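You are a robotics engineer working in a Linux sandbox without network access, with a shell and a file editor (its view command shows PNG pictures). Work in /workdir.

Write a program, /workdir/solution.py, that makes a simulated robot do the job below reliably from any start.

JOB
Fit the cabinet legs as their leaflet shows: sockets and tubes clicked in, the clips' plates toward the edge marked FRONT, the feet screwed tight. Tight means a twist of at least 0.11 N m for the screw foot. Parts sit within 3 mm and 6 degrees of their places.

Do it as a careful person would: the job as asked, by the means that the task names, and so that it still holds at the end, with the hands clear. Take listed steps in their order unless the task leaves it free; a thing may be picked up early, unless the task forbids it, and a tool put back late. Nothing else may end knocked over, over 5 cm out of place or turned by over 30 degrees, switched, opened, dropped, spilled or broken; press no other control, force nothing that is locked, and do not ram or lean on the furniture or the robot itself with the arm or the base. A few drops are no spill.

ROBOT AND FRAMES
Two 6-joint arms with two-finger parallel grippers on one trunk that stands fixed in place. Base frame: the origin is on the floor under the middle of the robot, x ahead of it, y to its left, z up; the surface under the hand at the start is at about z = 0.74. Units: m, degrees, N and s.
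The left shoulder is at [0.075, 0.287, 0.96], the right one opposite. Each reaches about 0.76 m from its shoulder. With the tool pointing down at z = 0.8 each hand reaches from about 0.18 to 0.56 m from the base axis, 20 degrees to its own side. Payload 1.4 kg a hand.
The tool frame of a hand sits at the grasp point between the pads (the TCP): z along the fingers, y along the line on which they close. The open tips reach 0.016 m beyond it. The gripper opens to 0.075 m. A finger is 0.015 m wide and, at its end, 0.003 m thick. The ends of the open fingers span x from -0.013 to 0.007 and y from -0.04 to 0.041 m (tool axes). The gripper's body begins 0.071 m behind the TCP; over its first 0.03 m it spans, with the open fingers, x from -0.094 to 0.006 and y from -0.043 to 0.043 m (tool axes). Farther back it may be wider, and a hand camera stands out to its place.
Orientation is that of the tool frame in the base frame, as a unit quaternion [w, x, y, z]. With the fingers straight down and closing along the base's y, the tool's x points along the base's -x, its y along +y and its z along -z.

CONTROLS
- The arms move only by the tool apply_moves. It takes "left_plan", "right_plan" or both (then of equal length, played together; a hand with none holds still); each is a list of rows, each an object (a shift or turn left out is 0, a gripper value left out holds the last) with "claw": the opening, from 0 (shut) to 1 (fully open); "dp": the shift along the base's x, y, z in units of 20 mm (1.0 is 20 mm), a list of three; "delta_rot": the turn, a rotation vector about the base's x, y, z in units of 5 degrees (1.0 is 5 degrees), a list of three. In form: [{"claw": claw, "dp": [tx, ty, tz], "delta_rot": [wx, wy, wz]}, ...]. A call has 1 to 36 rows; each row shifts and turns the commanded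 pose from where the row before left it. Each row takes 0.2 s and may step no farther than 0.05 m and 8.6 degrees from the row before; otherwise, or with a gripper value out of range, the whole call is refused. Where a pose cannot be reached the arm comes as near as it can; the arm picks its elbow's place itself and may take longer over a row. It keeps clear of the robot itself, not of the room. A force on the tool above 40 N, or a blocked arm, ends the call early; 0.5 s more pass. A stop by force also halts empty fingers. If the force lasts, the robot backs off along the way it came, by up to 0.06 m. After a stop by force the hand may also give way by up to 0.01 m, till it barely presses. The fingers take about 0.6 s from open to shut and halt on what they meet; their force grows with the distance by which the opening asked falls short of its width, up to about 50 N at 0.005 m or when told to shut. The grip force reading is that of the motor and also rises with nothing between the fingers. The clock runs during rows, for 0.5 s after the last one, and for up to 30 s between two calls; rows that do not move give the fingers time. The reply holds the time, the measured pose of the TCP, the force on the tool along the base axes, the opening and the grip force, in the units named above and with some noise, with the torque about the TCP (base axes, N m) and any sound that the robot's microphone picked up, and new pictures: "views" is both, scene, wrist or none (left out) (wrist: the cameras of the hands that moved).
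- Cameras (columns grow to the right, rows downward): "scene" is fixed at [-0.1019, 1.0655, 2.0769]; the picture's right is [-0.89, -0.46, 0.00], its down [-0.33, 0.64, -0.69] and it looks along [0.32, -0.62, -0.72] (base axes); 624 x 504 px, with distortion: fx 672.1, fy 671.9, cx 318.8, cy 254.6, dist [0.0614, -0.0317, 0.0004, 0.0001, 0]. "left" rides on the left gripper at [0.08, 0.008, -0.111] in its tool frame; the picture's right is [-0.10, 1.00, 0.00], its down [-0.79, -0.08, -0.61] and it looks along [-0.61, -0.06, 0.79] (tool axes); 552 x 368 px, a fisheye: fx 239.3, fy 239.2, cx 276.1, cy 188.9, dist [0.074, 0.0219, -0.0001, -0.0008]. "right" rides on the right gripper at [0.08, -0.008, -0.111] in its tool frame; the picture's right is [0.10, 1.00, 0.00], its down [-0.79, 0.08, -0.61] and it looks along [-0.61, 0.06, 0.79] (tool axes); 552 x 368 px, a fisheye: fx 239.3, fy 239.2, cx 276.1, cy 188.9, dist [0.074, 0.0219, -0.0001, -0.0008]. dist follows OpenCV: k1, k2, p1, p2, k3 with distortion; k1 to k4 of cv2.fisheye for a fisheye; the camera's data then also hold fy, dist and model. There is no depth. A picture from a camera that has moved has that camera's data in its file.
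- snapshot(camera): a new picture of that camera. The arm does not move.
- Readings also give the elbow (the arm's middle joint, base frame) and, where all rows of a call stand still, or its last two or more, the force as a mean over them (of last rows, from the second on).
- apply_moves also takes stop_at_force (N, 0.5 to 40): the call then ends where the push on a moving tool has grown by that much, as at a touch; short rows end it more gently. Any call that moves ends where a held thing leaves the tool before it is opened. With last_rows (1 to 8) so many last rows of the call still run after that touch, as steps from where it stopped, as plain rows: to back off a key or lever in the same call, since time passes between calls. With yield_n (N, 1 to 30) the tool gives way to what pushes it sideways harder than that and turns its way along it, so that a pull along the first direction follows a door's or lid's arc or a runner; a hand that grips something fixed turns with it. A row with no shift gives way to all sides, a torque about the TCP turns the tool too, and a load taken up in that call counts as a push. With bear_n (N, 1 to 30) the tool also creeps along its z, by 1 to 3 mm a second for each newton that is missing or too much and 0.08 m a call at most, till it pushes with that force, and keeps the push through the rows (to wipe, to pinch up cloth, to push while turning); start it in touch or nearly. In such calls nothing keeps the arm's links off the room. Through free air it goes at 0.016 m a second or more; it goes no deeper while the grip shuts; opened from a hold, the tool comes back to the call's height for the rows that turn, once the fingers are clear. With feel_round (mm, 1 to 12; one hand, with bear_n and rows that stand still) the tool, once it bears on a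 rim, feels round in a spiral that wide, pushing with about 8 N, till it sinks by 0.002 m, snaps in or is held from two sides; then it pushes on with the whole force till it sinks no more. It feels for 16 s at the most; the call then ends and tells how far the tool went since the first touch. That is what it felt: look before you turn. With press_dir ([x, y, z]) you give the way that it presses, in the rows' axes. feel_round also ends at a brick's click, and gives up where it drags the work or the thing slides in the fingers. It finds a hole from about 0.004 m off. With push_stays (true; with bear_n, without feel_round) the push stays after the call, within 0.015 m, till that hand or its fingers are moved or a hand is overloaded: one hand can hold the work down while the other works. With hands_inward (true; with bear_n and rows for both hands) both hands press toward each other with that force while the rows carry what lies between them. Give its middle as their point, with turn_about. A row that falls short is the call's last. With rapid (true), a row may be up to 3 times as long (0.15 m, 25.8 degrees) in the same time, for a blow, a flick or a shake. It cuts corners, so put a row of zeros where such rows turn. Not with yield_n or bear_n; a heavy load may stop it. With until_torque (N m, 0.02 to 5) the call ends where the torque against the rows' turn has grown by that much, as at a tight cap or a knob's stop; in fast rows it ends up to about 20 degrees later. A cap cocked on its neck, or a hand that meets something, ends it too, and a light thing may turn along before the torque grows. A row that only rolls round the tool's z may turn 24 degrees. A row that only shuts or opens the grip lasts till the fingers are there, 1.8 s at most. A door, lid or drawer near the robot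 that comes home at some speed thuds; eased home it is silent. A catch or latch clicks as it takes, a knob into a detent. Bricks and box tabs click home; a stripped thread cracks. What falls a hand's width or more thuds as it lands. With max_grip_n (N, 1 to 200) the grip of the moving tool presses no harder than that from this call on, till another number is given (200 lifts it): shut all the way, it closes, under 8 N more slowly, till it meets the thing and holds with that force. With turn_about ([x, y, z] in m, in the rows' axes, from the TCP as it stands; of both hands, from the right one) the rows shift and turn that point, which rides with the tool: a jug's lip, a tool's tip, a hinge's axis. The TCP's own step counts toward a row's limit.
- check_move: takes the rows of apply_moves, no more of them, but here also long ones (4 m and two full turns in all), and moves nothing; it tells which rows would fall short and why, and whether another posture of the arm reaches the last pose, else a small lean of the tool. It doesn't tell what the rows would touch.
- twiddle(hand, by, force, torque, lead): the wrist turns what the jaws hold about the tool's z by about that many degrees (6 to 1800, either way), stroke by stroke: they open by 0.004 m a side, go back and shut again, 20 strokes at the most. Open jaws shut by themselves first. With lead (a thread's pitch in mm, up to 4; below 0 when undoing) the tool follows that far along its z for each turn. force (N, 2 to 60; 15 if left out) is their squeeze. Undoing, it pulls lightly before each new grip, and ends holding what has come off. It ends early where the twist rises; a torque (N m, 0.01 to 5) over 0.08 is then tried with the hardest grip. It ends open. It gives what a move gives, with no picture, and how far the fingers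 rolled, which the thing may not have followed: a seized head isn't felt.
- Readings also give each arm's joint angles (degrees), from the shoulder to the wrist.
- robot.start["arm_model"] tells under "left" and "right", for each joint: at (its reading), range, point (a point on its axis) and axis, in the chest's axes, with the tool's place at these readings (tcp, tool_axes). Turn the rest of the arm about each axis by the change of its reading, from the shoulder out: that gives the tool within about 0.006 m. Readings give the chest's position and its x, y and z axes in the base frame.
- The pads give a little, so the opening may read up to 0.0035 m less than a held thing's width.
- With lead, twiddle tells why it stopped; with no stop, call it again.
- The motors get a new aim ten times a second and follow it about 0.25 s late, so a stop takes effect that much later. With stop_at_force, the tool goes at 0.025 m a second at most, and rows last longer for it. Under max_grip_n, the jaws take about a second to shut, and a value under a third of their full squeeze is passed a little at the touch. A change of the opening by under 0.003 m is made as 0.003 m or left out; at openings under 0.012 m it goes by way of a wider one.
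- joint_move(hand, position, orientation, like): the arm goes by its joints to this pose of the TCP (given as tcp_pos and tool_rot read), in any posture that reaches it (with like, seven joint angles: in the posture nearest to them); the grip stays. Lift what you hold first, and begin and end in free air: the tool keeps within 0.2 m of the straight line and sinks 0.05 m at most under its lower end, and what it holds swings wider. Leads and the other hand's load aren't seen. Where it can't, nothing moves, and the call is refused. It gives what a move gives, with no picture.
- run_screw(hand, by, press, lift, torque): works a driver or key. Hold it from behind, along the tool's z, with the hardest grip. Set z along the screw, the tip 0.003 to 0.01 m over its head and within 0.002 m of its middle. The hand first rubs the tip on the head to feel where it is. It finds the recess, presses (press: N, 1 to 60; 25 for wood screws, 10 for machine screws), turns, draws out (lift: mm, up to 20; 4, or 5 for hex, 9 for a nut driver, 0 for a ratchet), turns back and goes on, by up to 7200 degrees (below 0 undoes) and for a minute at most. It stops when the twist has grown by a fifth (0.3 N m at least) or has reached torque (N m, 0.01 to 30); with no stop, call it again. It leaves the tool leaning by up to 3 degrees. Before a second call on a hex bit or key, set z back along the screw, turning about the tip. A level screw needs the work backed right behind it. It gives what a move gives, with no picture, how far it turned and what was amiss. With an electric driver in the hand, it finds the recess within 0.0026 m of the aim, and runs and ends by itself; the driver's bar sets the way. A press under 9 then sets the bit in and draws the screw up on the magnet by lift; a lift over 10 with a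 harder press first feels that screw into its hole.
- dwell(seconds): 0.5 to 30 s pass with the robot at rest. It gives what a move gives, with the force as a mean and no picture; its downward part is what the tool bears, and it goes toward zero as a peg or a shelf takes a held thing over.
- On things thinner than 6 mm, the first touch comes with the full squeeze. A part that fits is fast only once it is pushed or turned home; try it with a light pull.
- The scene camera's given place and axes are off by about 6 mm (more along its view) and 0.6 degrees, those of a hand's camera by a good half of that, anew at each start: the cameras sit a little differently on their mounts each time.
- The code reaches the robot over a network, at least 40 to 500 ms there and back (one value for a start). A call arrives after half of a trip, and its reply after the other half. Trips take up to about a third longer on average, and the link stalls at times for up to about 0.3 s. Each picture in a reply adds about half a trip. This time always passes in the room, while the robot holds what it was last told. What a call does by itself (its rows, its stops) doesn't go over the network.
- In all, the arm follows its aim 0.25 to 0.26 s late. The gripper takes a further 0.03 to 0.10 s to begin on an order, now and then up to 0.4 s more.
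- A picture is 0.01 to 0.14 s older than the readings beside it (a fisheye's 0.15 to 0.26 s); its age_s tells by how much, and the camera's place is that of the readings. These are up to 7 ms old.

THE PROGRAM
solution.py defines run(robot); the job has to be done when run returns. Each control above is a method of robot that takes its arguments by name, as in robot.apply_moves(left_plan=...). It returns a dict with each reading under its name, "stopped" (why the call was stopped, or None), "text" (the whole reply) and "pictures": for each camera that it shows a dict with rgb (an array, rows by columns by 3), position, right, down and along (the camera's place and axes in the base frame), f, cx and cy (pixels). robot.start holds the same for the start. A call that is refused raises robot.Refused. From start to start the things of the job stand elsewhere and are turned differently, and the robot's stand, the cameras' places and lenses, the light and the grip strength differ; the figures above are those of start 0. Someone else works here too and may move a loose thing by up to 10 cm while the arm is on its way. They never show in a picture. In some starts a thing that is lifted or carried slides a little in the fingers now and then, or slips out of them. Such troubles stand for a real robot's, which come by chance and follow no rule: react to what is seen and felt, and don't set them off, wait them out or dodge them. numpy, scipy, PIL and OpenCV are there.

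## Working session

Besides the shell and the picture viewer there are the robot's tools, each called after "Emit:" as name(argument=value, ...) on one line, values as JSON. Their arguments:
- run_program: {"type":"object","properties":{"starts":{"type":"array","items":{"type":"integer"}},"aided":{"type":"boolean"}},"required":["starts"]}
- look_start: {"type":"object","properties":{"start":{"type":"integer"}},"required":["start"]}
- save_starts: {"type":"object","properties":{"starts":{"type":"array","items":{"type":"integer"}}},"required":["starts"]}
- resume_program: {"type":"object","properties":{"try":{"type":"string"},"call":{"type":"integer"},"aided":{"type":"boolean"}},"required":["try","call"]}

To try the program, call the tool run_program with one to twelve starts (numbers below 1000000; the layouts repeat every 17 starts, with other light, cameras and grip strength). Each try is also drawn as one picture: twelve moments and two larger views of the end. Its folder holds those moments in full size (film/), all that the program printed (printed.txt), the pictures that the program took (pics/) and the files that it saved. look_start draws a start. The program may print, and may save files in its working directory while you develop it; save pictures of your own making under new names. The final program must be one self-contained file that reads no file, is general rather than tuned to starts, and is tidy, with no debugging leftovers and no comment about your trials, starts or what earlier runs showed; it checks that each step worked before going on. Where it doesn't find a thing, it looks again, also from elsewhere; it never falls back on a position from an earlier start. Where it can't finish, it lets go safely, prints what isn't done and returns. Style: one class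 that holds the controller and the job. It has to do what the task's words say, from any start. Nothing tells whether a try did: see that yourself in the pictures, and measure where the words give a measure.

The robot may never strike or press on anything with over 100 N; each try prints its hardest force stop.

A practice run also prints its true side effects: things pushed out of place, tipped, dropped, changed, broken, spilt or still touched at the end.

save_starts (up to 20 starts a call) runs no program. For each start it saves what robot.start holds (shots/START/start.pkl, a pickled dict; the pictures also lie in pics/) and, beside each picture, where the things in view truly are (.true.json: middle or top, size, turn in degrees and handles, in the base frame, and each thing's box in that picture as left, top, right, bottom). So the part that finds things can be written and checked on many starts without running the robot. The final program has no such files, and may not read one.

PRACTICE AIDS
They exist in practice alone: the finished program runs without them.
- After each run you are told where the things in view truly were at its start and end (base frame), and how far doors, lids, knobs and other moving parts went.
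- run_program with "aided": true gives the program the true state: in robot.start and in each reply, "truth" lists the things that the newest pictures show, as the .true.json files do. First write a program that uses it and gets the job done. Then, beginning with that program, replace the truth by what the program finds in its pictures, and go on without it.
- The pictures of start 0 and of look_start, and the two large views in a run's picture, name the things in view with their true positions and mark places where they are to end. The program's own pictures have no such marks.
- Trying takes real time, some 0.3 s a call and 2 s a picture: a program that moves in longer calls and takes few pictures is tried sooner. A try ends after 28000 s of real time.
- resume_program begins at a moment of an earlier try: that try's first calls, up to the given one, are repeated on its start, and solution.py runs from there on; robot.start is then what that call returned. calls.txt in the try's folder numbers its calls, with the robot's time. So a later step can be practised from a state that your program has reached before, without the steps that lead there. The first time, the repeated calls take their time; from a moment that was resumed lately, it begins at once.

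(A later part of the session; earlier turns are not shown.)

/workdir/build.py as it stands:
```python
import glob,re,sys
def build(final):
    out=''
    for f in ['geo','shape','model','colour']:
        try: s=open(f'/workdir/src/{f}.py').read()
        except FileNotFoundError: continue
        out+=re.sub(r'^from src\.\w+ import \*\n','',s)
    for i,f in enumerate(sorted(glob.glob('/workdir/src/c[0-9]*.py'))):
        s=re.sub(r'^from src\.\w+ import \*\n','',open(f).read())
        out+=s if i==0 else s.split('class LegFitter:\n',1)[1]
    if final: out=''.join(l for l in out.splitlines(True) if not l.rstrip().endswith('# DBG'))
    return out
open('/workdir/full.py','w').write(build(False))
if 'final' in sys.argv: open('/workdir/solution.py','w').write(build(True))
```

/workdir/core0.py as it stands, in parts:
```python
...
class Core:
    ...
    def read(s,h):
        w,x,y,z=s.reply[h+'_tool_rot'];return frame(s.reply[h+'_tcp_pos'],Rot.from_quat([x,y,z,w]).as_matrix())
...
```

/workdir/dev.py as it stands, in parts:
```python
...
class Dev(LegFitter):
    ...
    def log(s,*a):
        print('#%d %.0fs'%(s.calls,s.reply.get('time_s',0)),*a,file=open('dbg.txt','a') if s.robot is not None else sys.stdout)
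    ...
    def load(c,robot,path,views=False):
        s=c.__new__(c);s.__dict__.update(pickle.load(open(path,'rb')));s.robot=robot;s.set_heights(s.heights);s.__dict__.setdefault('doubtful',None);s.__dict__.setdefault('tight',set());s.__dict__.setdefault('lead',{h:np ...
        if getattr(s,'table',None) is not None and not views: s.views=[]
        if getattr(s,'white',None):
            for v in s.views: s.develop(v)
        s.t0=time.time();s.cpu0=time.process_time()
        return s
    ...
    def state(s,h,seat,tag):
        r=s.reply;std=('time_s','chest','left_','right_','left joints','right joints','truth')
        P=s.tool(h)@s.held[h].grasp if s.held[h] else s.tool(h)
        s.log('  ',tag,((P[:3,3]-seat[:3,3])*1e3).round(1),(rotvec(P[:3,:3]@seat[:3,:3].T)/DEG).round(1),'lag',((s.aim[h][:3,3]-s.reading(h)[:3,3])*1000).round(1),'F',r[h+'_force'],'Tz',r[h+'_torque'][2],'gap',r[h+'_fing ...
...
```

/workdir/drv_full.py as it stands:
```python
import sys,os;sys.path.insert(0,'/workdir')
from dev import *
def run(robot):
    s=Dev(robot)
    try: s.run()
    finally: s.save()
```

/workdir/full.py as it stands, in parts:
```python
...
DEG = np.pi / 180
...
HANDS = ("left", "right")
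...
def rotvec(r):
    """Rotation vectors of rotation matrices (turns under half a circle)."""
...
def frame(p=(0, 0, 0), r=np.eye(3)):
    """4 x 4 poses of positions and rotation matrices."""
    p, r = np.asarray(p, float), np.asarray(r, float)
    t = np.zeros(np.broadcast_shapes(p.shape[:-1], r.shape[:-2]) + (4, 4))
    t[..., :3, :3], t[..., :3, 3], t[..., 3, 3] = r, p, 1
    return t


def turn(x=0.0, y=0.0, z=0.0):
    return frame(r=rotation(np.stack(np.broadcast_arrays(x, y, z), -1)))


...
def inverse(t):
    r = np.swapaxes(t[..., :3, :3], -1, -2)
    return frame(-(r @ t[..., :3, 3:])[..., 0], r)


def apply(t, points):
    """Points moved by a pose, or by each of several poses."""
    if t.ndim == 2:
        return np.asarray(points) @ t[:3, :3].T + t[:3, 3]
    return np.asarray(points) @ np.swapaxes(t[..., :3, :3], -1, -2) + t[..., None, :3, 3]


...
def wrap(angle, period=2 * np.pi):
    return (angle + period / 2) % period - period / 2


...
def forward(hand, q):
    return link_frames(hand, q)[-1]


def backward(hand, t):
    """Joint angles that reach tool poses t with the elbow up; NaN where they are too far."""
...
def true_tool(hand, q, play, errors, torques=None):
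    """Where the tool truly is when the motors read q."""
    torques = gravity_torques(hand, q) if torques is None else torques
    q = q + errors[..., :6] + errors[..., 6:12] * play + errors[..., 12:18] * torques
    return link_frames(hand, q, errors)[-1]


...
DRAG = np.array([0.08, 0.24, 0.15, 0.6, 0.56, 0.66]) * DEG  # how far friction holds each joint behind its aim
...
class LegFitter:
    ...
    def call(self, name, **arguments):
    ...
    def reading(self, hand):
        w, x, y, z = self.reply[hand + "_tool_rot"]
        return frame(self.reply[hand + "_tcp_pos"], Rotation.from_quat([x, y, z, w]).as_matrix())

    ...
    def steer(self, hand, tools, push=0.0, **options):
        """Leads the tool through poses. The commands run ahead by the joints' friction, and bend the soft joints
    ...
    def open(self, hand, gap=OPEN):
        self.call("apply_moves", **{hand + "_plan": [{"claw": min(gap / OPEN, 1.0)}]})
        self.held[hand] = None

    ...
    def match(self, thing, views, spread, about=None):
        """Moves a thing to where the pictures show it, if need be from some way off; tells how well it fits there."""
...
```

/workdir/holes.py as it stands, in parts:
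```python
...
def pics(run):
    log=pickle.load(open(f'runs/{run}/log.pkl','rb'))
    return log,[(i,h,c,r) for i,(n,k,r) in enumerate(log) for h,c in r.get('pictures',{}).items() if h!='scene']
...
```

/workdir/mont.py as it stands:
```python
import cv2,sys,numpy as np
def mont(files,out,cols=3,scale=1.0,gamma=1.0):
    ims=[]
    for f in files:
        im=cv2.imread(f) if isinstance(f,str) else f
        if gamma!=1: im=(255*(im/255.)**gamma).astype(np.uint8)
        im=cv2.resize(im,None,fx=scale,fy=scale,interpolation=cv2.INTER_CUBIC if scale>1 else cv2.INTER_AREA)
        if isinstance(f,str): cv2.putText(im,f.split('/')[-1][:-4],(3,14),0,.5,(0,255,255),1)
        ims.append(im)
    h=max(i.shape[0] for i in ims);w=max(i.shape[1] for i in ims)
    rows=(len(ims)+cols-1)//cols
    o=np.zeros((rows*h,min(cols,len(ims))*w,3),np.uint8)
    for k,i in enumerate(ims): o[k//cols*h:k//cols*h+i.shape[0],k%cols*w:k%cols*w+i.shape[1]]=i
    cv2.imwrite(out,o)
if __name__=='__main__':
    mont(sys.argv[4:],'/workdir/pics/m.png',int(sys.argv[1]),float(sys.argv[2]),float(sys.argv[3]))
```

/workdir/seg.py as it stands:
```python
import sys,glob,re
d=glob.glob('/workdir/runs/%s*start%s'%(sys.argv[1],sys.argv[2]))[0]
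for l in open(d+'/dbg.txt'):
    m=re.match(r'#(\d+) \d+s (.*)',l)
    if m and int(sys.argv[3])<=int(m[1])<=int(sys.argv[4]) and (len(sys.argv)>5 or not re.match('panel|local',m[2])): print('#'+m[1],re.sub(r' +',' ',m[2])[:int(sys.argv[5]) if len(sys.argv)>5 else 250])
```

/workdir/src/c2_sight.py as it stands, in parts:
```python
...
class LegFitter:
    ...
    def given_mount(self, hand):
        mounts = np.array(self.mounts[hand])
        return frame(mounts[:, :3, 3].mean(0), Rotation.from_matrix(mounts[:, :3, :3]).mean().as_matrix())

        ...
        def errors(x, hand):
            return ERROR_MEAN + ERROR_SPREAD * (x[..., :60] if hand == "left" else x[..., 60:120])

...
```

View /workdir/pics/m.png

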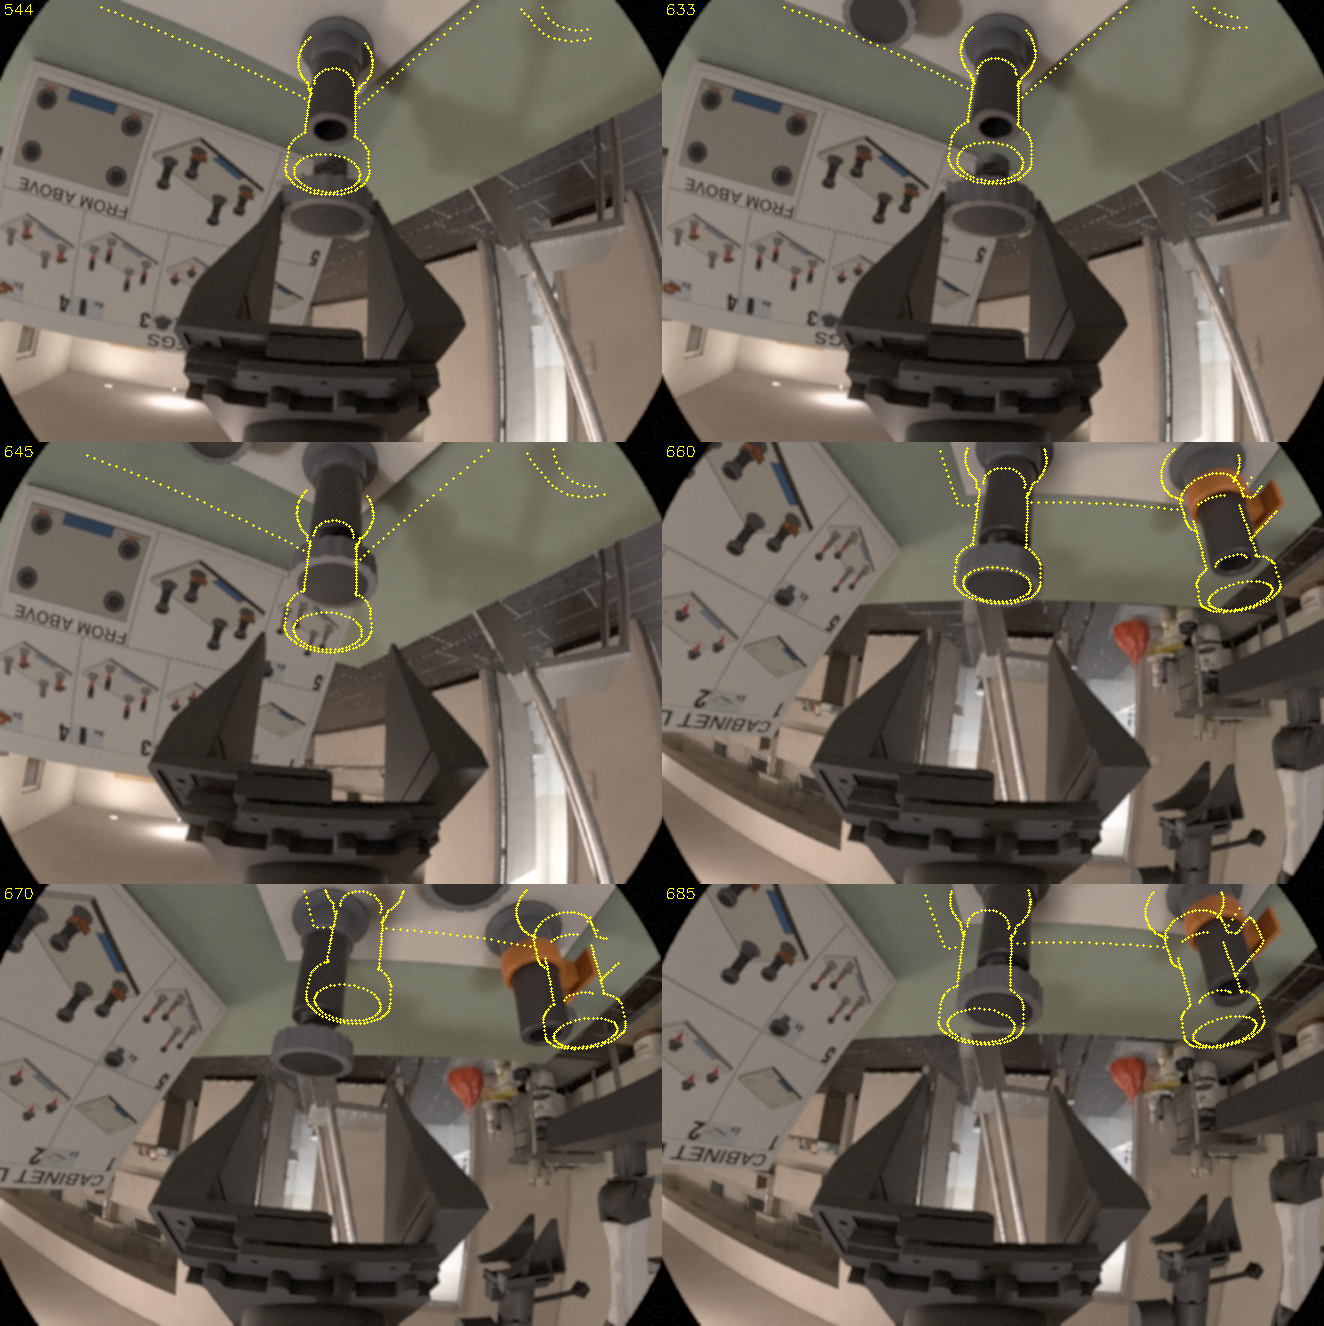

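```bash
cd /workdir && cat > d3.py <<'E'
from dev import *
import glob
rows=[];M=[]
for f in sorted(glob.glob('runs/028*/state.pkl')):
    d=pickle.load(open(f,'rb'));mv={m[0]+int(np.ceil(len(m[4])/36)):m for m in d['moves']}
    for v in d['record']:
        m=mv.get(v.call-1)
        if m and m[1]==v.hand and not m[7]:
            a,b=forward(v.hand,m[6]),forward(v.hand,v.q)
            rows.append((v.q[2]/DEG,np.linalg.norm((a-b)[:3,3])*1e3,np.linalg.norm(rotvec(a[:3,:3].T@b[:3,:3]))/DEG,m[8][-2]=='swing',int(f.split('start')[1][:2])))
    for m in d['moves']:
        if not m[7] and m[8][-3] in('settle','rise','travel') :
            a,b=forward(m[1],m[4][-1]-m[5]),forward(m[1],m[6])
            M.append((m[6][2]/DEG,np.linalg.norm((a-b)[:3,3])*1e3,np.linalg.norm(rotvec(a[:3,:3].T@b[:3,:3]))/DEG,m[8][-3]=='travel',int(f.split('start')[1][:2])))
for R in (np.array(rows),np.array(M)):
  for sw in (0,1):
    print('swing',sw)
    for lo,hi in ((0,30),(30,35),(35,40),(40,45),(45,50),(50,60),(60,80),(80,110),(110,180)):
        r=R[(R[:,0]>=lo)&(R[:,0]<hi)&(R[:,3]==sw)]
        if len(r): print(' ',lo,hi,len(r),np.percentile(r[:,1],[50,90,100]).round(2),np.percentile(r[:,2],[50,90,100]).round(2))
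E
python3 d3.py
```

```text
swing 0
  0 30 2 [0. 0. 0.] [0.54 0.73 0.78]
  30 35 2 [0. 0. 0.] [0.35 0.59 0.65]
  35 40 5 [0. 0. 0.] [0.1  0.13 0.14]
  40 45 15 [0. 0. 0.] [0.11 0.18 0.24]
  45 50 47 [0. 0. 0.] [0.09 0.16 0.28]
  50 60 95 [0. 0. 0.] [0.1  0.16 0.27]
  60 80 109 [0. 0. 0.] [0.1  0.17 0.36]
  80 110 143 [0. 0. 0.] [0.1  0.16 0.24]
  110 180 130 [0. 0. 0.] [0.1  0.17 0.27]
swing 1
  30 35 18 [0. 0. 0.] [0.12 0.18 0.46]
  35 40 8 [0. 0. 0.] [0.1  0.21 0.38]
  40 45 36 [0. 0. 0.] [0.1  0.21 0.39]
  45 50 42 [0. 0. 0.] [0.12 0.19 0.24]
  50 60 108 [0. 0. 0.] [0.1  0.18 0.3 ]
  60 80 213 [0. 0. 0.] [0.11 0.2  0.36]
  80 110 270 [0. 0. 0.] [0.1  0.18 0.36]
  110 180 219 [0. 0. 0.] [0.1  0.18 0.39]
swing 0
  0 30 18 [ 6.03 15.02 18.33] [1.39 2.89 4.36]
  30 35 14 [4.12 6.41 7.14] [0.83 1.3  1.74]
  35 40 56 [1.76 3.17 8.68] [0.28 0.46 1.5 ]
  40 45 57 [1.84 4.16 6.52] [0.33 0.58 0.97]
  45 50 150 [1.64 3.14 6.28] [0.27 0.53 0.9 ]
  50 60 274 [ 1.75  3.26 14.58] [0.3  0.57 3.03]
  60 80 408 [ 1.64  3.38 18.72] [0.33 0.63 3.91]
  80 110 423 [1.31 2.44 8.88] [0.29 0.53 1.32]
  110 180 345 [1.34 2.31 3.9 ] [0.31 0.53 0.98]
swing 1
  30 35 18 [3.36 4.93 6.32] [0.72 1.28 1.9 ]
  35 40 8 [2.41 3.82 4.12] [0.29 0.84 0.91]
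  40 45 37 [ 2.85  6.85 19.65] [0.54 0.98 4.62]
  45 50 41 [1.83 3.52 6.49] [0.37 0.64 2.34]
  50 60 110 [1.95 4.34 7.27] [0.38 0.79 1.99]
  60 80 216 [ 1.94  4.   12.93] [0.37 0.7  2.37]
  80 110 277 [1.85 3.93 9.73] [0.37 0.72 2.23]
  110 180 218 [1.54 2.97 5.19] [0.32 0.56 1.14]
```

```bash
cd /workdir && cat > solution.py <<'E'
import sys,os;sys.path.insert(0,'/workdir')
from dev import *
def run(robot):
    s=Dev(robot);h='right'
    def go(q,tag):
        q=np.array(q)*DEG;a=s.joints[h];n=int(np.abs((q-a)*[1,1,1,.6,.6,.3]).max()/(4*DEG))+1
        Q=a+np.arange(1,n+1)[:,None]/n*(q-a)
        s.steer(h,true_tool(h,Q,s.play[h],s.errors[h]))
        s.log(tag,'aim',(backward(h,s.aim[h])/DEG).round(1))
        for i in range(6):
            s.log('   ',((s.reading(h)-s.aim[h])[:3,3]*1e3).round(1),(s.joints[h]/DEG).round(1),s.reply[h+'_joint angles'],s.reply[h+'_force'])
            s.call('dwell',seconds=.5)
        p=s.call('snapshot',camera=h);s.log(list(p),p['text'][:200])
    mid=[10,30,70,70,80,-20]
    for q in ([20.3,58,32,66,59,-48],[20.3,54,39,62,59,-48],[20.3,50,46,58,59,-48],[20.3,62,25,70,59,-48]):
        go(mid,'mid');go(q,'far')
E
```

```text
(no output)
```

Emit:
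run_program(starts=[60], aided=true)

```text
start 60: the program ran to its end; ended at 82 s after 64 calls; force stops 0; side effects: none; picture: runs/029_start60/film.png
truly, at the start (base frame, m): cabinet floor panel middle [0.473, -0.165, 0.749], turned -94.0 degrees; plinth clip middle [0.336, 0.201, 0.751], turned -78.0 degrees; plinth clip middle [0.322, 0.075, 0.751], turned -144.0 degrees; leg socket middle [0.625, 0.167, 0.759], turned 164.0 degrees; leg tube middle [0.526, 0.089, 0.782], turned -83.0 degrees; screw foot middle [0.429, -0.559, 0.759], turned -146.0 degrees; leg socket middle [0.668, -0.471, 0.759], turned -167.0 degrees; leg tube middle [0.502, 0.19, 0.782], turned -120.0 degrees; screw foot middle [0.338, -0.539, 0.759], turned 95.0 degrees; leg socket middle [0.637, 0.08, 0.759], turned -168.0 degrees; leg tube middle [0.426, 0.078, 0.782], turned -93.0 degrees; screw foot middle [0.292, -0.311, 0.759], turned 42.0 degrees; leg socket middle [0.57, -0.486, 0.759], turned 110.0 degrees; leg tube middle [0.44, 0.18, 0.782], turned -104.0 degrees; screw foot middle [0.311, -0.4, 0.759], turned 28.0 degrees; thick pine block middle [0.445, -0.43, 0.753], turned -90.0 degrees
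truly, at the end (base frame, m): cabinet floor panel middle [0.473, -0.165, 0.749], turned -94.0 degrees; plinth clip middle [0.336, 0.201, 0.751], turned -78.0 degrees; plinth clip middle [0.322, 0.075, 0.751], turned -144.0 degrees; leg socket middle [0.625, 0.167, 0.759], turned 164.0 degrees; leg tube middle [0.526, 0.089, 0.782], turned -83.0 degrees; screw foot middle [0.429, -0.559, 0.759], turned -146.0 degrees; leg socket middle [0.668, -0.471, 0.759], turned -167.0 degrees; leg tube middle [0.502, 0.19, 0.782], turned -120.0 degrees; screw foot middle [0.338, -0.539, 0.759], turned 95.0 degrees; leg socket middle [0.637, 0.08, 0.759], turned -168.0 degrees; leg tube middle [0.426, 0.078, 0.782], turned -93.0 degrees; screw foot middle [0.292, -0.311, 0.759], turned 42.0 degrees; leg socket middle [0.57, -0.486, 0.759], turned 110.0 degrees; leg tube middle [0.44, 0.18, 0.782], turned -104.0 degrees; screw foot middle [0.311, -0.4, 0.759], turned 28.0 degrees; cabinet leg leaflet middle [0.806, -0.131, 0.873], turned -93.0 degrees
```

```bash
cd /workdir && cut -c1-190 runs/029*/dbg.txt | awk '/far/{p=1} /mid/{p=0} p'
```

```text
#9 13s far aim [ 20.4  58.2  31.9  65.4  58.4 -48.7]
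#9 13s     [-1.4 -4.2 -2.4] [ 20.2  58.2  32.1  66.   59.2 -48.3] [20.2, 58.1, 0.0, 32.3, 65.9, 59.3, -48.2] [10.9, 2.7, 2.1]
#10 14s     [-1.6 -4.1 -3.1] [ 20.2  58.2  32.3  65.9  59.1 -48.4] [20.2, 58.1, 0.0, 32.4, 65.8, 59.2, -48.3] [10.2, 3.3, 1.6]
#11 15s     [-1.6 -4.1 -3.1] [ 20.2  58.2  32.3  65.9  59.1 -48.4] [20.2, 58.1, 0.0, 32.5, 65.8, 59.2, -48.3] [9.3, 2.3, 1.3]
#12 16s     [-1.6 -4.1 -3. ] [ 20.2  58.2  32.3  65.9  59.1 -48.4] [20.2, 58.1, 0.0, 32.5, 65.8, 59.2, -48.3] [8.8, 2.2, 1.5]
#13 17s     [-1.7 -4.1 -3. ] [ 20.2  58.1  32.4  65.9  59.1 -48.4] [20.2, 58.1, 0.0, 32.5, 65.7, 59.2, -48.3] [8.2, 2.3, 1.0]
#14 18s     [-1.7 -4.1 -2.9] [ 20.2  58.1  32.3  65.9  59.1 -48.4] [20.2, 58.1, 0.0, 32.5, 65.7, 59.1, -48.3] [7.5, 2.4, 1.6]
#16 20s ['stopped', 'text', 'taken', 'truth', 'pictures'] taken
#25 33s far aim [ 20.4  54.2  38.9  61.4  58.4 -48.7]
#25 33s     [-1.7 -2.1  3.4] [ 20.5  53.6  39.1  61.8  59.4 -48. ] [20.5, 53.7, 0.0, 38.8, 62.0, 59.4, -48.0] [-1.1, 0.0, 1.6]
#26 34s     [-1.9 -1.8  2.7] [ 20.5  53.8  38.9  62.   59.4 -48. ] [20.5, 53.8, 0.0, 38.8, 62.0, 59.4, -48.0] [-2.2, 0.8, 1.7]
#27 35s     [-1.9 -1.8  2.6] [ 20.5  53.8  38.9  62.   59.4 -48. ] [20.5, 53.8, 0.0, 38.9, 62.0, 59.4, -48.0] [-2.9, -1.1, 1.7]
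#28 36s     [-1.9 -1.8  2.4] [ 20.5  53.7  39.   61.9  59.4 -48. ] [20.5, 53.8, 0.0, 38.9, 62.0, 59.4, -48.0] [-2.2, -1.2, 1.3]
#29 38s     [-2.  -1.7  2.3] [ 20.5  53.7  39.1  61.8  59.4 -48. ] [20.5, 53.8, 0.0, 38.9, 62.0, 59.4, -48.0] [-2.6, 0.1, 0.8]
#30 39s     [-2.  -1.7  2.2] [ 20.5  53.9  38.6  62.2  59.4 -48.1] [20.5, 53.8, 0.0, 38.9, 62.0, 59.4, -48.0] [-2.6, 0.0, 1.2]
#32 40s ['stopped', 'text', 'taken', 'truth', 'pictures'] taken
#41 54s far aim [ 20.4  50.2  45.9  57.4  58.4 -48.7]
#41 54s     [-2.4 -1.8  0.8] [ 20.5  49.6  46.5  57.6  59.3 -47.8] [20.5, 49.6, 0.0, 46.6, 57.5, 59.2, -47.9] [2.7, 0.2, 2.4]
#42 55s     [-2.2 -1.8  0.8] [ 20.5  49.8  46.2  57.8  59.1 -48. ] [20.5, 49.7, 0.0, 46.5, 57.5, 59.2, -47.9] [0.9, -0.6, 0.9]
#43 56s     [-2.2 -1.8  0.8] [ 20.5  49.8  46.2  57.8  59.1 -48. ] [20.5, 49.7, 0.0, 46.5, 57.5, 59.2, -47.9] [0.1, 0.5, 1.5]
#44 57s     [-2.2 -1.8  0.7] [ 20.5  49.8  46.2  57.8  59.1 -48. ] [20.5, 49.7, 0.0, 46.5, 57.5, 59.2, -47.9] [0.2, -0.4, 1.9]
#45 58s     [-2.2 -1.8  0.6] [ 20.5  49.8  46.2  57.8  59.1 -48. ] [20.5, 49.7, 0.0, 46.5, 57.5, 59.2, -47.9] [-0.7, -1.1, 0.2]
#46 59s     [-2.2 -1.8  0.6] [ 20.5  49.8  46.2  57.8  59.1 -48. ] [20.5, 49.7, 0.0, 46.6, 57.5, 59.2, -47.9] [-0.4, -0.2, 0.6]
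#48 60s ['stopped', 'text', 'taken', 'truth', 'pictures'] taken
#57 75s STOP right [560.8 -56.3 921.8] lag [0. 0. 0.] F [6.2, 1.8, 1.5] T [-0.04, 0.1, 0.01] gap 0.075 0.0 ['stops so far: 1', 'stopped in row 14 (right hand): the arm was blocked; the comma
#57 75s far aim [ 20.2  62.8  24.4  71.3  59.2 -48.3]
#57 75s     [0. 0. 0.] [ 20.2  62.8  24.4  71.3  59.2 -48.3] [20.2, 62.6, 0.0, 24.9, 71.1, 59.2, -48.3] [6.2, 1.8, 1.5]
#58 76s     [0.1 0.  0. ] [ 20.2  62.9  24.2  71.5  59.2 -48.3] [20.2, 62.6, 0.0, 24.9, 71.1, 59.2, -48.3] [6.1, 1.7, 2.1]
#59 77s     [-0.7 -0.4 -1.4] [ 20.2  62.1  26.1  70.5  59.2 -48.3] [20.2, 62.6, 0.0, 25.2, 71.0, 59.2, -48.3] [7.2, 3.0, 0.6]
#60 78s     [-0.8 -0.4 -1.4] [ 20.2  62.1  26.3  70.4  59.2 -48.3] [20.2, 62.6, 0.0, 25.2, 71.0, 59.2, -48.3] [6.0, 1.8, 1.4]
#61 79s     [-0.8 -0.4 -1.4] [ 20.2  62.7  25.   71.2  59.1 -48.4] [20.2, 62.6, 0.0, 25.2, 71.0, 59.2, -48.3] [5.7, 2.9, 1.4]
#62 80s     [-0.8 -0.4 -1.4] [ 20.2  62.7  25.   71.2  59.1 -48.4] [20.2, 62.6, 0.0, 25.2, 71.0, 59.2, -48.3] [5.6, 0.3, 1.1]
#64 82s ['stopped', 'text', 'taken', 'truth', 'pictures'] taken
```

```bash
cd /workdir && cat > d4.py <<'E'
from rv import *
s=load('028',60)
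for i,r in enumerate(s.rec):
    if r.call in (132,142,542,544,633,642,645,660,670,685,700,715,727,825,830,835):
        j=json.load(open(s.pics[i][:-3]+'json'));c=forward(r.hand,r.q)@s.given_mount(r.hand)
        print(r.call,((j['position']-c[:3,3])*1e3).round(1),j['age_s'],(r.q/DEG).round(1))
E
python3 d4.py; sed -n '542,545p;657,671p' runs/028_start60/calls.txt | tr '\n' ';'; python3 seg.py 028 60 700 850 150 | grep -v local | head -50
```

```text
132 [-0.1  0.5 -0. ] 0.225 [ 28.3  69.4  39.6  52.5 103.1  23.9]
142 [-2.6 -1.2 -5.5] 0.243 [ 28.7  75.   26.7  60.9 105.7  29.4]
542 [-0.4  1.2  0.2] 0.223 [-28.4  40.5  90.1  36.  111.8  43. ]
544 [-0.1  0.2 -0.3] 0.242 [26.6 61.  32.9 63.7 90.8 -1.3]
633 [-1.1  0.1 -1.4] 0.232 [26.6 59.  35.8 61.3 91.  -0.8]
642 [0.1 0.8 0.3] 0.241 [26.5 59.2 42.5 53.2 90.5 -1.1]
645 [2.3 1.7 2. ] 0.243 [26.3 62.3 32.6 63.4 90.4 -1. ]
660 [ 0.3  0.7 -0. ] 0.224 [ 20.3  62.2  30.1  66.7  59.3 -47.9]
670 [0.8 0.9 0.3] 0.239 [ 20.1  54.4  42.8  57.4  59.4 -48.5]
685 [ 0.5  0.8 -0.3] 0.238 [ 20.3  60.3  33.5  66.3  58.4 -47.7]
700 [ 0.4  0.8 -0. ] 0.243 [ 20.1  61.   32.8  66.3  59.2 -48.1]
715 [0.2 0.5 0.2] 0.222 [ 20.1  59.6  34.5  64.4  59.1 -48. ]
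727 [-0.5  0.6 -3.5] 0.226 [ 21.1  54.5  42.5  53.6  64.4 -39.3]
825 [ 0.2  0.7 -0.2] 0.251 [ 20.2  60.8  32.2  66.6  59.2 -47.8]
542 1011.5 s snapshot;543 1016.4 s apply_moves;544 1016.5 s snapshot;545 1021.8 s apply_moves;657 1250.3 s snapshot;658 1252.7 s apply_moves;659 1258.5 s apply_moves;660 1258.7 s snapshot;661 1260.7 s apply_moves;662 1261.9 s apply_moves;663 1263.2 s apply_moves;664 1264.5 s apply_moves;665 1266.3 s apply_moves;666 1267.2 s apply_moves;667 1268.9 s apply_moves;668 1269.8 s apply_moves;669 1272.1 s apply_moves;670 1272.2 s snapshot;671 1276.4 s apply_moves;#700 panel 0.06 [-2.7 -0.2 -2.9 0.1 -0.3 1.4]
#700 PANEL UNSEEN
#712 panel 0.66 [-0.9 -0.8 0.5 0.1 0.2 0.1]
#712 search 0.17 6 {'socket': 0, 'tube': 0, 'foot': 0, 'clip': 0, 'block': 0}
#715 panel 0.72 [-1.5 4.3 1.2 -0.2 0.2 -0.4]
#715 INSPECT foot 2 0.63 -0.3 0.1 12.2 -0.2 -0.2 0.0
#722 lowered [-0.4 -0. 7. ]
#727 panel 0.06 [1.3 1.8 0.5 0. 0.1 0.3]
#727 PANEL UNSEEN
#739 panel 0.66 [ 2.5 -3.7 0.2 0.1 0.1 0.3]
#739 search 0.17 6 {'socket': 0, 'tube': 0, 'foot': 0, 'clip': 0, 'block': 0}
#742 panel 0.07 [-3.4 -0.9 -1.6 -0. -0.1 0.6]
#742 PANEL UNSEEN
#754 panel 0.63 [-1.1 -0.1 -0.2 0.1 0.1 0.1]
#754 search 0.17 6 {'socket': 0, 'tube': 0, 'foot': 0, 'clip': 0, 'block': 0}
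#757 panel 0.27 [ 4.1 -6.8 -2.8 -0.6 -0.5 -0.3]
#757 PANEL UNSEEN
#769 panel 0.56 [ 1.3 0.1 -0.5 0. -0.1 -0.2]
#769 search 0.17 6 {'socket': 0, 'tube': 0, 'foot': 0, 'clip': 0, 'block': 0}
#772 panel 0.05 [ 0.4 1.8 -1.2 0.1 -0.1 0.3]
#772 PANEL UNSEEN
#784 panel 0.66 [-0.4 -0.1 0.2 -0. 0.1 0. ]
#784 search 0.17 6 {'socket': 0, 'tube': 0, 'foot': 0, 'clip': 0, 'block': 0}
#787 panel 0.07 [ 0.4 -5. -1.7 0. -0.2 -0.3]
#787 PANEL UNSEEN
#799 panel 0.63 [-0.1 1. -0.2 0.1 0. 0.1]
#799 search 0.17 6 {'socket': 0, 'tube': 0, 'foot': 0, 'clip': 0, 'block': 0}
#802 panel 0.76 [-4. 5.3 2.7 -0.2 0.1 0.1]
#802 INSPECT foot 2 0.63 -0.1 0.2 12.0 -0.3 -0.1 0.0
#805 lowered [6.2 2.4 4.7]
#810 panel 0.05 [ 0.5 -3.1 1.6 -0.1 0.1 -0.8]
#810 PANEL UNSEEN
#822 panel 0.68 [ 4. -5.6 0.3 0. 0. -0.1]
#822 search 0.17 6 {'socket': 0, 'tube': 0, 'foot': 0, 'clip': 0, 'block': 0}
#825 panel 0.78 [-4.5 4.6 2.1 -0.2 0.2 0.2]
#825 INSPECT foot 2 0.65 0.0 0.1 11.9 -0.2 -0.0 0.0
#829 lowered [6.7 0.8 4.4]
#833 panel 0.71 [ 1.8 -2.5 2.3 -0.4 -0. 0.6]
#833 INSPECT foot 2 0.65 0.5 0.9 13.1 -1.5 0.5 0.0
#837 lowered [-0.3 0.2 3.6]
#837 stroke right 72 40
#841  TURN h 13.1 80 free 0.04 0.1 [] [-4.0, -3.1, 4.4] None
#844 panel 0.66 [ 3.1 -1.2 -0.9 -1. 0.2 0.2]
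#844 INSPECT foot 2 0.5 0.3 0.0 12.4 -0.6 0.2 0.0
#847  TURN h 12.4 80 free 0.07 0.11 [] [-6.7, -4.3, 7.2] None
#850 panel 0.61 [ 0.9 -1.2 -1.9 -1. 0.5 -0.7]
#850 INSPECT foot 2 0.51 0.3 -0.8 11.0 0.7 -0.2 -0.0
```

```bash
cd /workdir
cat > d5.py <<'E'
from rv import *
import re
for st in (56,57,58,59,60,61):
    s=load('028',st);L=open(s.dir+'/dbg.txt').read().splitlines();out=[]
    for l in L:
        m=re.match(r'#(\d+) \d+s +MISFIT socket \[(.*?)\] \[(.*?)\] (\S+)',l)
        if 'pegs' in l: out.append('\n   '+l.split()[0]+' '+' '.join(l.split()[3:])+':')
        if m:
            r=[r for r in s.rec if r.call==int(m[1])][0]
            p=[t for t in r.truth if 'panel' in t['name']] or p
            so=[t for t in r.truth if 'socket' in t['name'] and t['centre'][2]>.7685]
            if so and p:
                P=frame(p[0]['centre'])@turn(z=p[0]['yaw']*DEG);x=apply(inverse(P),so[0]['centre'])[:2];x=x-LEGS[np.argmin(np.linalg.norm(LEGS-x,axis=1))]
                out.append('%.0f/%s(%.0f,%.0f)'%(wrap(so[0]['yaw']-p[0]['yaw'],90),m[4],*x*1e3))
    print(st,' '.join(out))
E
python3 d5.py
```

```text
56 
   #90 0.61 -1.5: 0/-0.3(1,-2) 0/0.2(-0,1) 
   #122 0.46 0.0: 0/-0.2(0,1) 
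   #142 0.60 1.5: -1/0.4(-2,1) -1/0.8(-2,-2) 0/1.1(-2,1) 3/4.0(-3,1) -4/-2.6(-0,2) 5/6.5(-0,-1) -7/-5.3(-3,1) 0/1.2(-1,0) 
   #218 0.49 -6.0: 0/-0.4(1,4) -1/-0.7(2,3) 0/-0.6(-1,4) 2/2.1(0,3) -1/-2.8(-1,1)
57 
   #97 0.59 -1.5: 0/0.5(0,0) 
   #123 0.35 -3.0: 2/0.4(-3,4) 0/-0.4(-0,1) 
   #158 0.53 0.0: 0/-0.6(-1,1) 
   #183 0.48 -3.0: 0/0.6(-3,2) 0/0.5(0,2)
58 
   #98 0.51 3.0: 0/-0.0(1,2) 
   #124 0.50 0.0: 0/0.2(-0,1) 
   #147 0.21 1.5: -3/-0.6(4,4) -3/-0.7(2,1) -1/0.1(0,3) 1/2.9(-2,3) -5/-3.7(2,0) 4/5.1(-1,3) -8/-6.8(2,1) 0/0.1(0,2) 
   #222 0.50 3.0: 0/0.0(-1,1)
59 
   #108 0.51 1.5: -2/-0.1(2,-0) -2/-0.1(1,-1) -1/0.1(1,-1) 2/3.0(1,1) -5/-3.3(-1,-3) 4/5.8(1,1) -7/-6.0(-1,-1) -2/-0.3(1,-0) -1/-0.1(-1,-2) -2/-0.1(2,-1) -2/-0.2(-1,-1) 2/2.9(2,1) -5/-3.2(1,-0) 4/5.8(0,-3) -8/-6.0(0,-0) -2/-0.1(1,1) 
   #262 0.46 0.0: 1/0.0(-1,-0) 
   #288 0.35 -1.5: 10/0.9(65,12) 
   #311 0.51 0.0: 0/-0.1(3,3) 0/0.1(0,1) 
   #337 0.59 0.0: -1/0.1(-2,1) -1/0.4(-2,1) 0/1.4(-0,2)
60 
   #92 0.54 -1.5: 0/0.7(-1,-1) -1/-0.1(1,-3) -1/-0.1(0,-3) 2/2.8(0,-3) 
   #175 0.39 -1.5: 1/0.2(0,-2) -1/0.2(1,1) 
   #217 0.61 -1.5: -1/0.2(2,-1) 
   #241 0.48 -1.5: 1/0.5(-2,2) 1/0.7(-2,1) 0/0.7(1,-0) 
   #286 0.66 -4.5: 0/-0.3(3,6) 1/-0.2(-0,2)
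61 
   #107 0.23 0.0: 0/0.1(0,1) 
   #128 0.59 4.5: 0/-0.6(3,1) 0/-0.4(-0,1) 
   #164 0.48 1.5: -1/-0.4(3,0) -1/-0.4(-2,-4) 0/-0.3(2,2) 3/2.7(2,2) -4/-3.5(1,-2) 5/5.3(-1,-1) -7/-6.4(2,0) -1/-0.4(3,1) -1/-0.6(2,0) -1/-0.6(2,0) 0/-0.2(-2,-2) 2/2.8(1,1) -4/-3.0(1,0) 5/5.5(-1,-1) -7/-6.0(0,1) -1/-0.2(3,1) 
   #332 0.48 0.0: -1/-0.4(1,3) -1/-0.0(2,0) 0/0.8(0,1) 
   #373 0.46 -1.5: 1/-0.1(1,-1) 0/-0.9(-0,-2) 0/-0.7(2,6) 3/2.1(1,2) 0/-1.2(-1,1)
```

```bash
cd /workdir && cat > d6.py <<'E'
from dev import *
import glob
np.set_printoptions(precision=2)
for f in sorted(glob.glob('runs/028*/state.pkl')):
    d=pickle.load(open(f,'rb'))
    for h in HANDS:
        out=[]
        for kind in ('travel','settle'):
            R=[];S=[];D=[]
            for m in d['moves']:
                if m[1]==h and not m[7] and m[8][-3]==kind and m[6][2]>42*DEG:
                    R.append((m[4][-1]-m[6])/DEG);S.append(m[5]/DRAG);D.append(np.abs(m[4][-1]-m[5]-m[2])/DEG)
            R,S,D=np.array(R),np.array(S),np.array(D)
            est=[];sd=[];b=[]
            for j in range(6):
                k=np.abs(S[:,j])>.99
                A=np.c_[S[k,j],np.ones(k.sum())];x=np.linalg.lstsq(A,R[k,j],rcond=None)[0];est.append(x[0]);b.append(x[1]);sd.append(1.48*np.median(np.abs(R[k,j]-A@x)))
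            print(f[14:16],h[0],kind[0],len(R),np.array(est),'bias',np.array(b),'sd',np.array(sd))
print(DRAG/DEG)
E
python3 d6.py
```

```text
56 l t 35 [0.06 0.22 0.11 0.41 0.56 0.56] bias [ 0.03 -0.04  0.12 -0.12 -0.01  0.06] sd [0.09 0.26 0.38 0.37 0.19 0.14]
56 l s 51 [0.07 0.35 0.08 0.35 0.54 0.51] bias [ 0.04 -0.08  0.17 -0.19  0.08  0.1 ] sd [0.09 0.17 0.37 0.31 0.12 0.13]
56 r t 51 [0.03 0.21 0.17 0.46 0.56 0.59] bias [-0.02  0.05 -0.04  0.03 -0.01 -0.01] sd [0.12 0.22 0.23 0.26 0.21 0.21]
56 r s 128 [0.05 0.19 0.08 0.42 0.5  0.55] bias [-0.01 -0.03  0.06 -0.07  0.03  0.01] sd [0.12 0.16 0.2  0.24 0.14 0.2 ]
57 l t 81 [0.08 0.22 0.16 0.3  0.51 0.67] bias [ 0.04 -0.12  0.19 -0.13  0.02 -0.01] sd [0.21 0.35 0.48 0.42 0.15 0.3 ]
57 l s 83 [0.07 0.2  0.08 0.42 0.45 0.56] bias [ 0.    0.02 -0.04  0.09  0.   -0.02] sd [0.1  0.18 0.28 0.23 0.2  0.16]
57 r t 243 [0.06 0.21 0.13 0.41 0.51 0.54] bias [ 0.01  0.07 -0.08 -0.    0.01  0.01] sd [0.2  0.37 0.46 0.4  0.18 0.27]
57 r s 133 [0.07 0.22 0.11 0.68 0.61 0.55] bias [ 0.02 -0.07  0.06 -0.19 -0.13  0.06] sd [0.12 0.22 0.33 0.48 0.27 0.21]
58 l t 36 [0.11 0.39 0.33 0.45 0.44 0.59] bias [ 0.02 -0.06 -0.    0.03  0.02 -0.02] sd [0.13 0.22 0.42 0.43 0.18 0.18]
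58 l s 85 [0.04 0.3  0.15 0.39 0.37 0.58] bias [-0.02 -0.06  0.03 -0.1   0.05 -0.03] sd [0.08 0.22 0.4  0.37 0.19 0.13]
58 r t 52 [0.   0.21 0.01 0.32 0.47 0.47] bias [ 0.01 -0.05  0.12 -0.13  0.02 -0.04] sd [0.13 0.24 0.4  0.43 0.18 0.27]
58 r s 144 [0.04 0.23 0.16 0.46 0.52 0.44] bias [ 0.01 -0.05  0.06 -0.08 -0.01  0.03] sd [0.1  0.17 0.3  0.28 0.16 0.17]
59 l t 40 [0.03 0.23 0.19 0.44 0.51 0.66] bias [ 0.04 -0.05  0.09 -0.07 -0.01  0.04] sd [0.11 0.2  0.29 0.27 0.13 0.19]
59 l s 95 [0.04 0.24 0.21 0.51 0.54 0.6 ] bias [ 0.01 -0.03  0.03 -0.04  0.   -0.02] sd [0.08 0.21 0.5  0.35 0.19 0.12]
59 r t 39 [0.1  0.19 0.14 0.43 0.59 0.45] bias [-0.01  0.02  0.02 -0.02 -0.   -0.02] sd [0.14 0.2  0.22 0.16 0.19 0.21]
59 r s 47 [0.04 0.18 0.04 0.4  0.54 0.4 ] bias [-0.01 -0.01  0.04 -0.02  0.02  0.  ] sd [0.11 0.13 0.21 0.19 0.2  0.2 ]
60 l t 36 [ 0.04  0.19 -0.08  0.37  0.55  0.63] bias [-0.   -0.01  0.01 -0.08 -0.03 -0.01] sd [0.17 0.39 0.63 0.33 0.25 0.22]
60 l s 115 [0.04 0.24 0.14 0.38 0.5  0.55] bias [-0.01 -0.06  0.03 -0.01  0.01  0.02] sd [0.09 0.19 0.4  0.34 0.21 0.18]
60 r t 182 [0.03 0.28 0.2  0.43 0.55 0.61] bias [-0.03 -0.08  0.17 -0.07 -0.04  0.01] sd [0.13 0.41 0.67 0.55 0.24 0.24]
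60 r s 151 [0.04 0.27 0.11 0.49 0.56 0.58] bias [ 0.02 -0.04  0.01 -0.06  0.05  0.05] sd [0.08 0.2  0.37 0.3  0.14 0.17]
61 l t 33 [0.04 0.32 0.27 0.42 0.42 0.45] bias [ 0.01  0.07 -0.17  0.02  0.01  0.02] sd [0.16 0.39 0.46 0.59 0.21 0.17]
61 l s 127 [0.06 0.24 0.12 0.36 0.47 0.47] bias [ 0.01 -0.    0.03 -0.02  0.04  0.02] sd [0.08 0.18 0.36 0.38 0.19 0.19]
61 r t 57 [0.13 0.31 0.18 0.41 0.5  0.48] bias [ 0.01  0.04 -0.09  0.02 -0.01 -0.01] sd [0.25 0.41 0.77 0.47 0.19 0.29]
61 r s 187 [0.06 0.21 0.1  0.37 0.47 0.53] bias [-0.   -0.02  0.03 -0.04 -0.02  0.  ] sd [0.11 0.17 0.3  0.35 0.17 0.21]
[0.08 0.24 0.15 0.6  0.56 0.66]
```

```bash
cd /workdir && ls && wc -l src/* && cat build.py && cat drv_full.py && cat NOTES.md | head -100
```

```text
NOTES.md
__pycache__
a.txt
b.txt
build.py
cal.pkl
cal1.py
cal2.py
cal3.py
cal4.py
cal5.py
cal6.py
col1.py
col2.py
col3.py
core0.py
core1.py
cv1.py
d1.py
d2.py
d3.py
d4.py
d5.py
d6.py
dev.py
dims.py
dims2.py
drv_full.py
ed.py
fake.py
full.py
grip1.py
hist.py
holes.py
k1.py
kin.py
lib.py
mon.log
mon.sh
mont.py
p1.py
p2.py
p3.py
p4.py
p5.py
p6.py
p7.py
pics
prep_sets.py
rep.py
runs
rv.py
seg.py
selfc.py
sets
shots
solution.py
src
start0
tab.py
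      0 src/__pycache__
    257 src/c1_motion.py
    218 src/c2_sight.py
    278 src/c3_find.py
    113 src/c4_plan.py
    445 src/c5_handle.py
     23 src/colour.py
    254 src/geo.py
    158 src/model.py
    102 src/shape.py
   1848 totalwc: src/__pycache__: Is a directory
```

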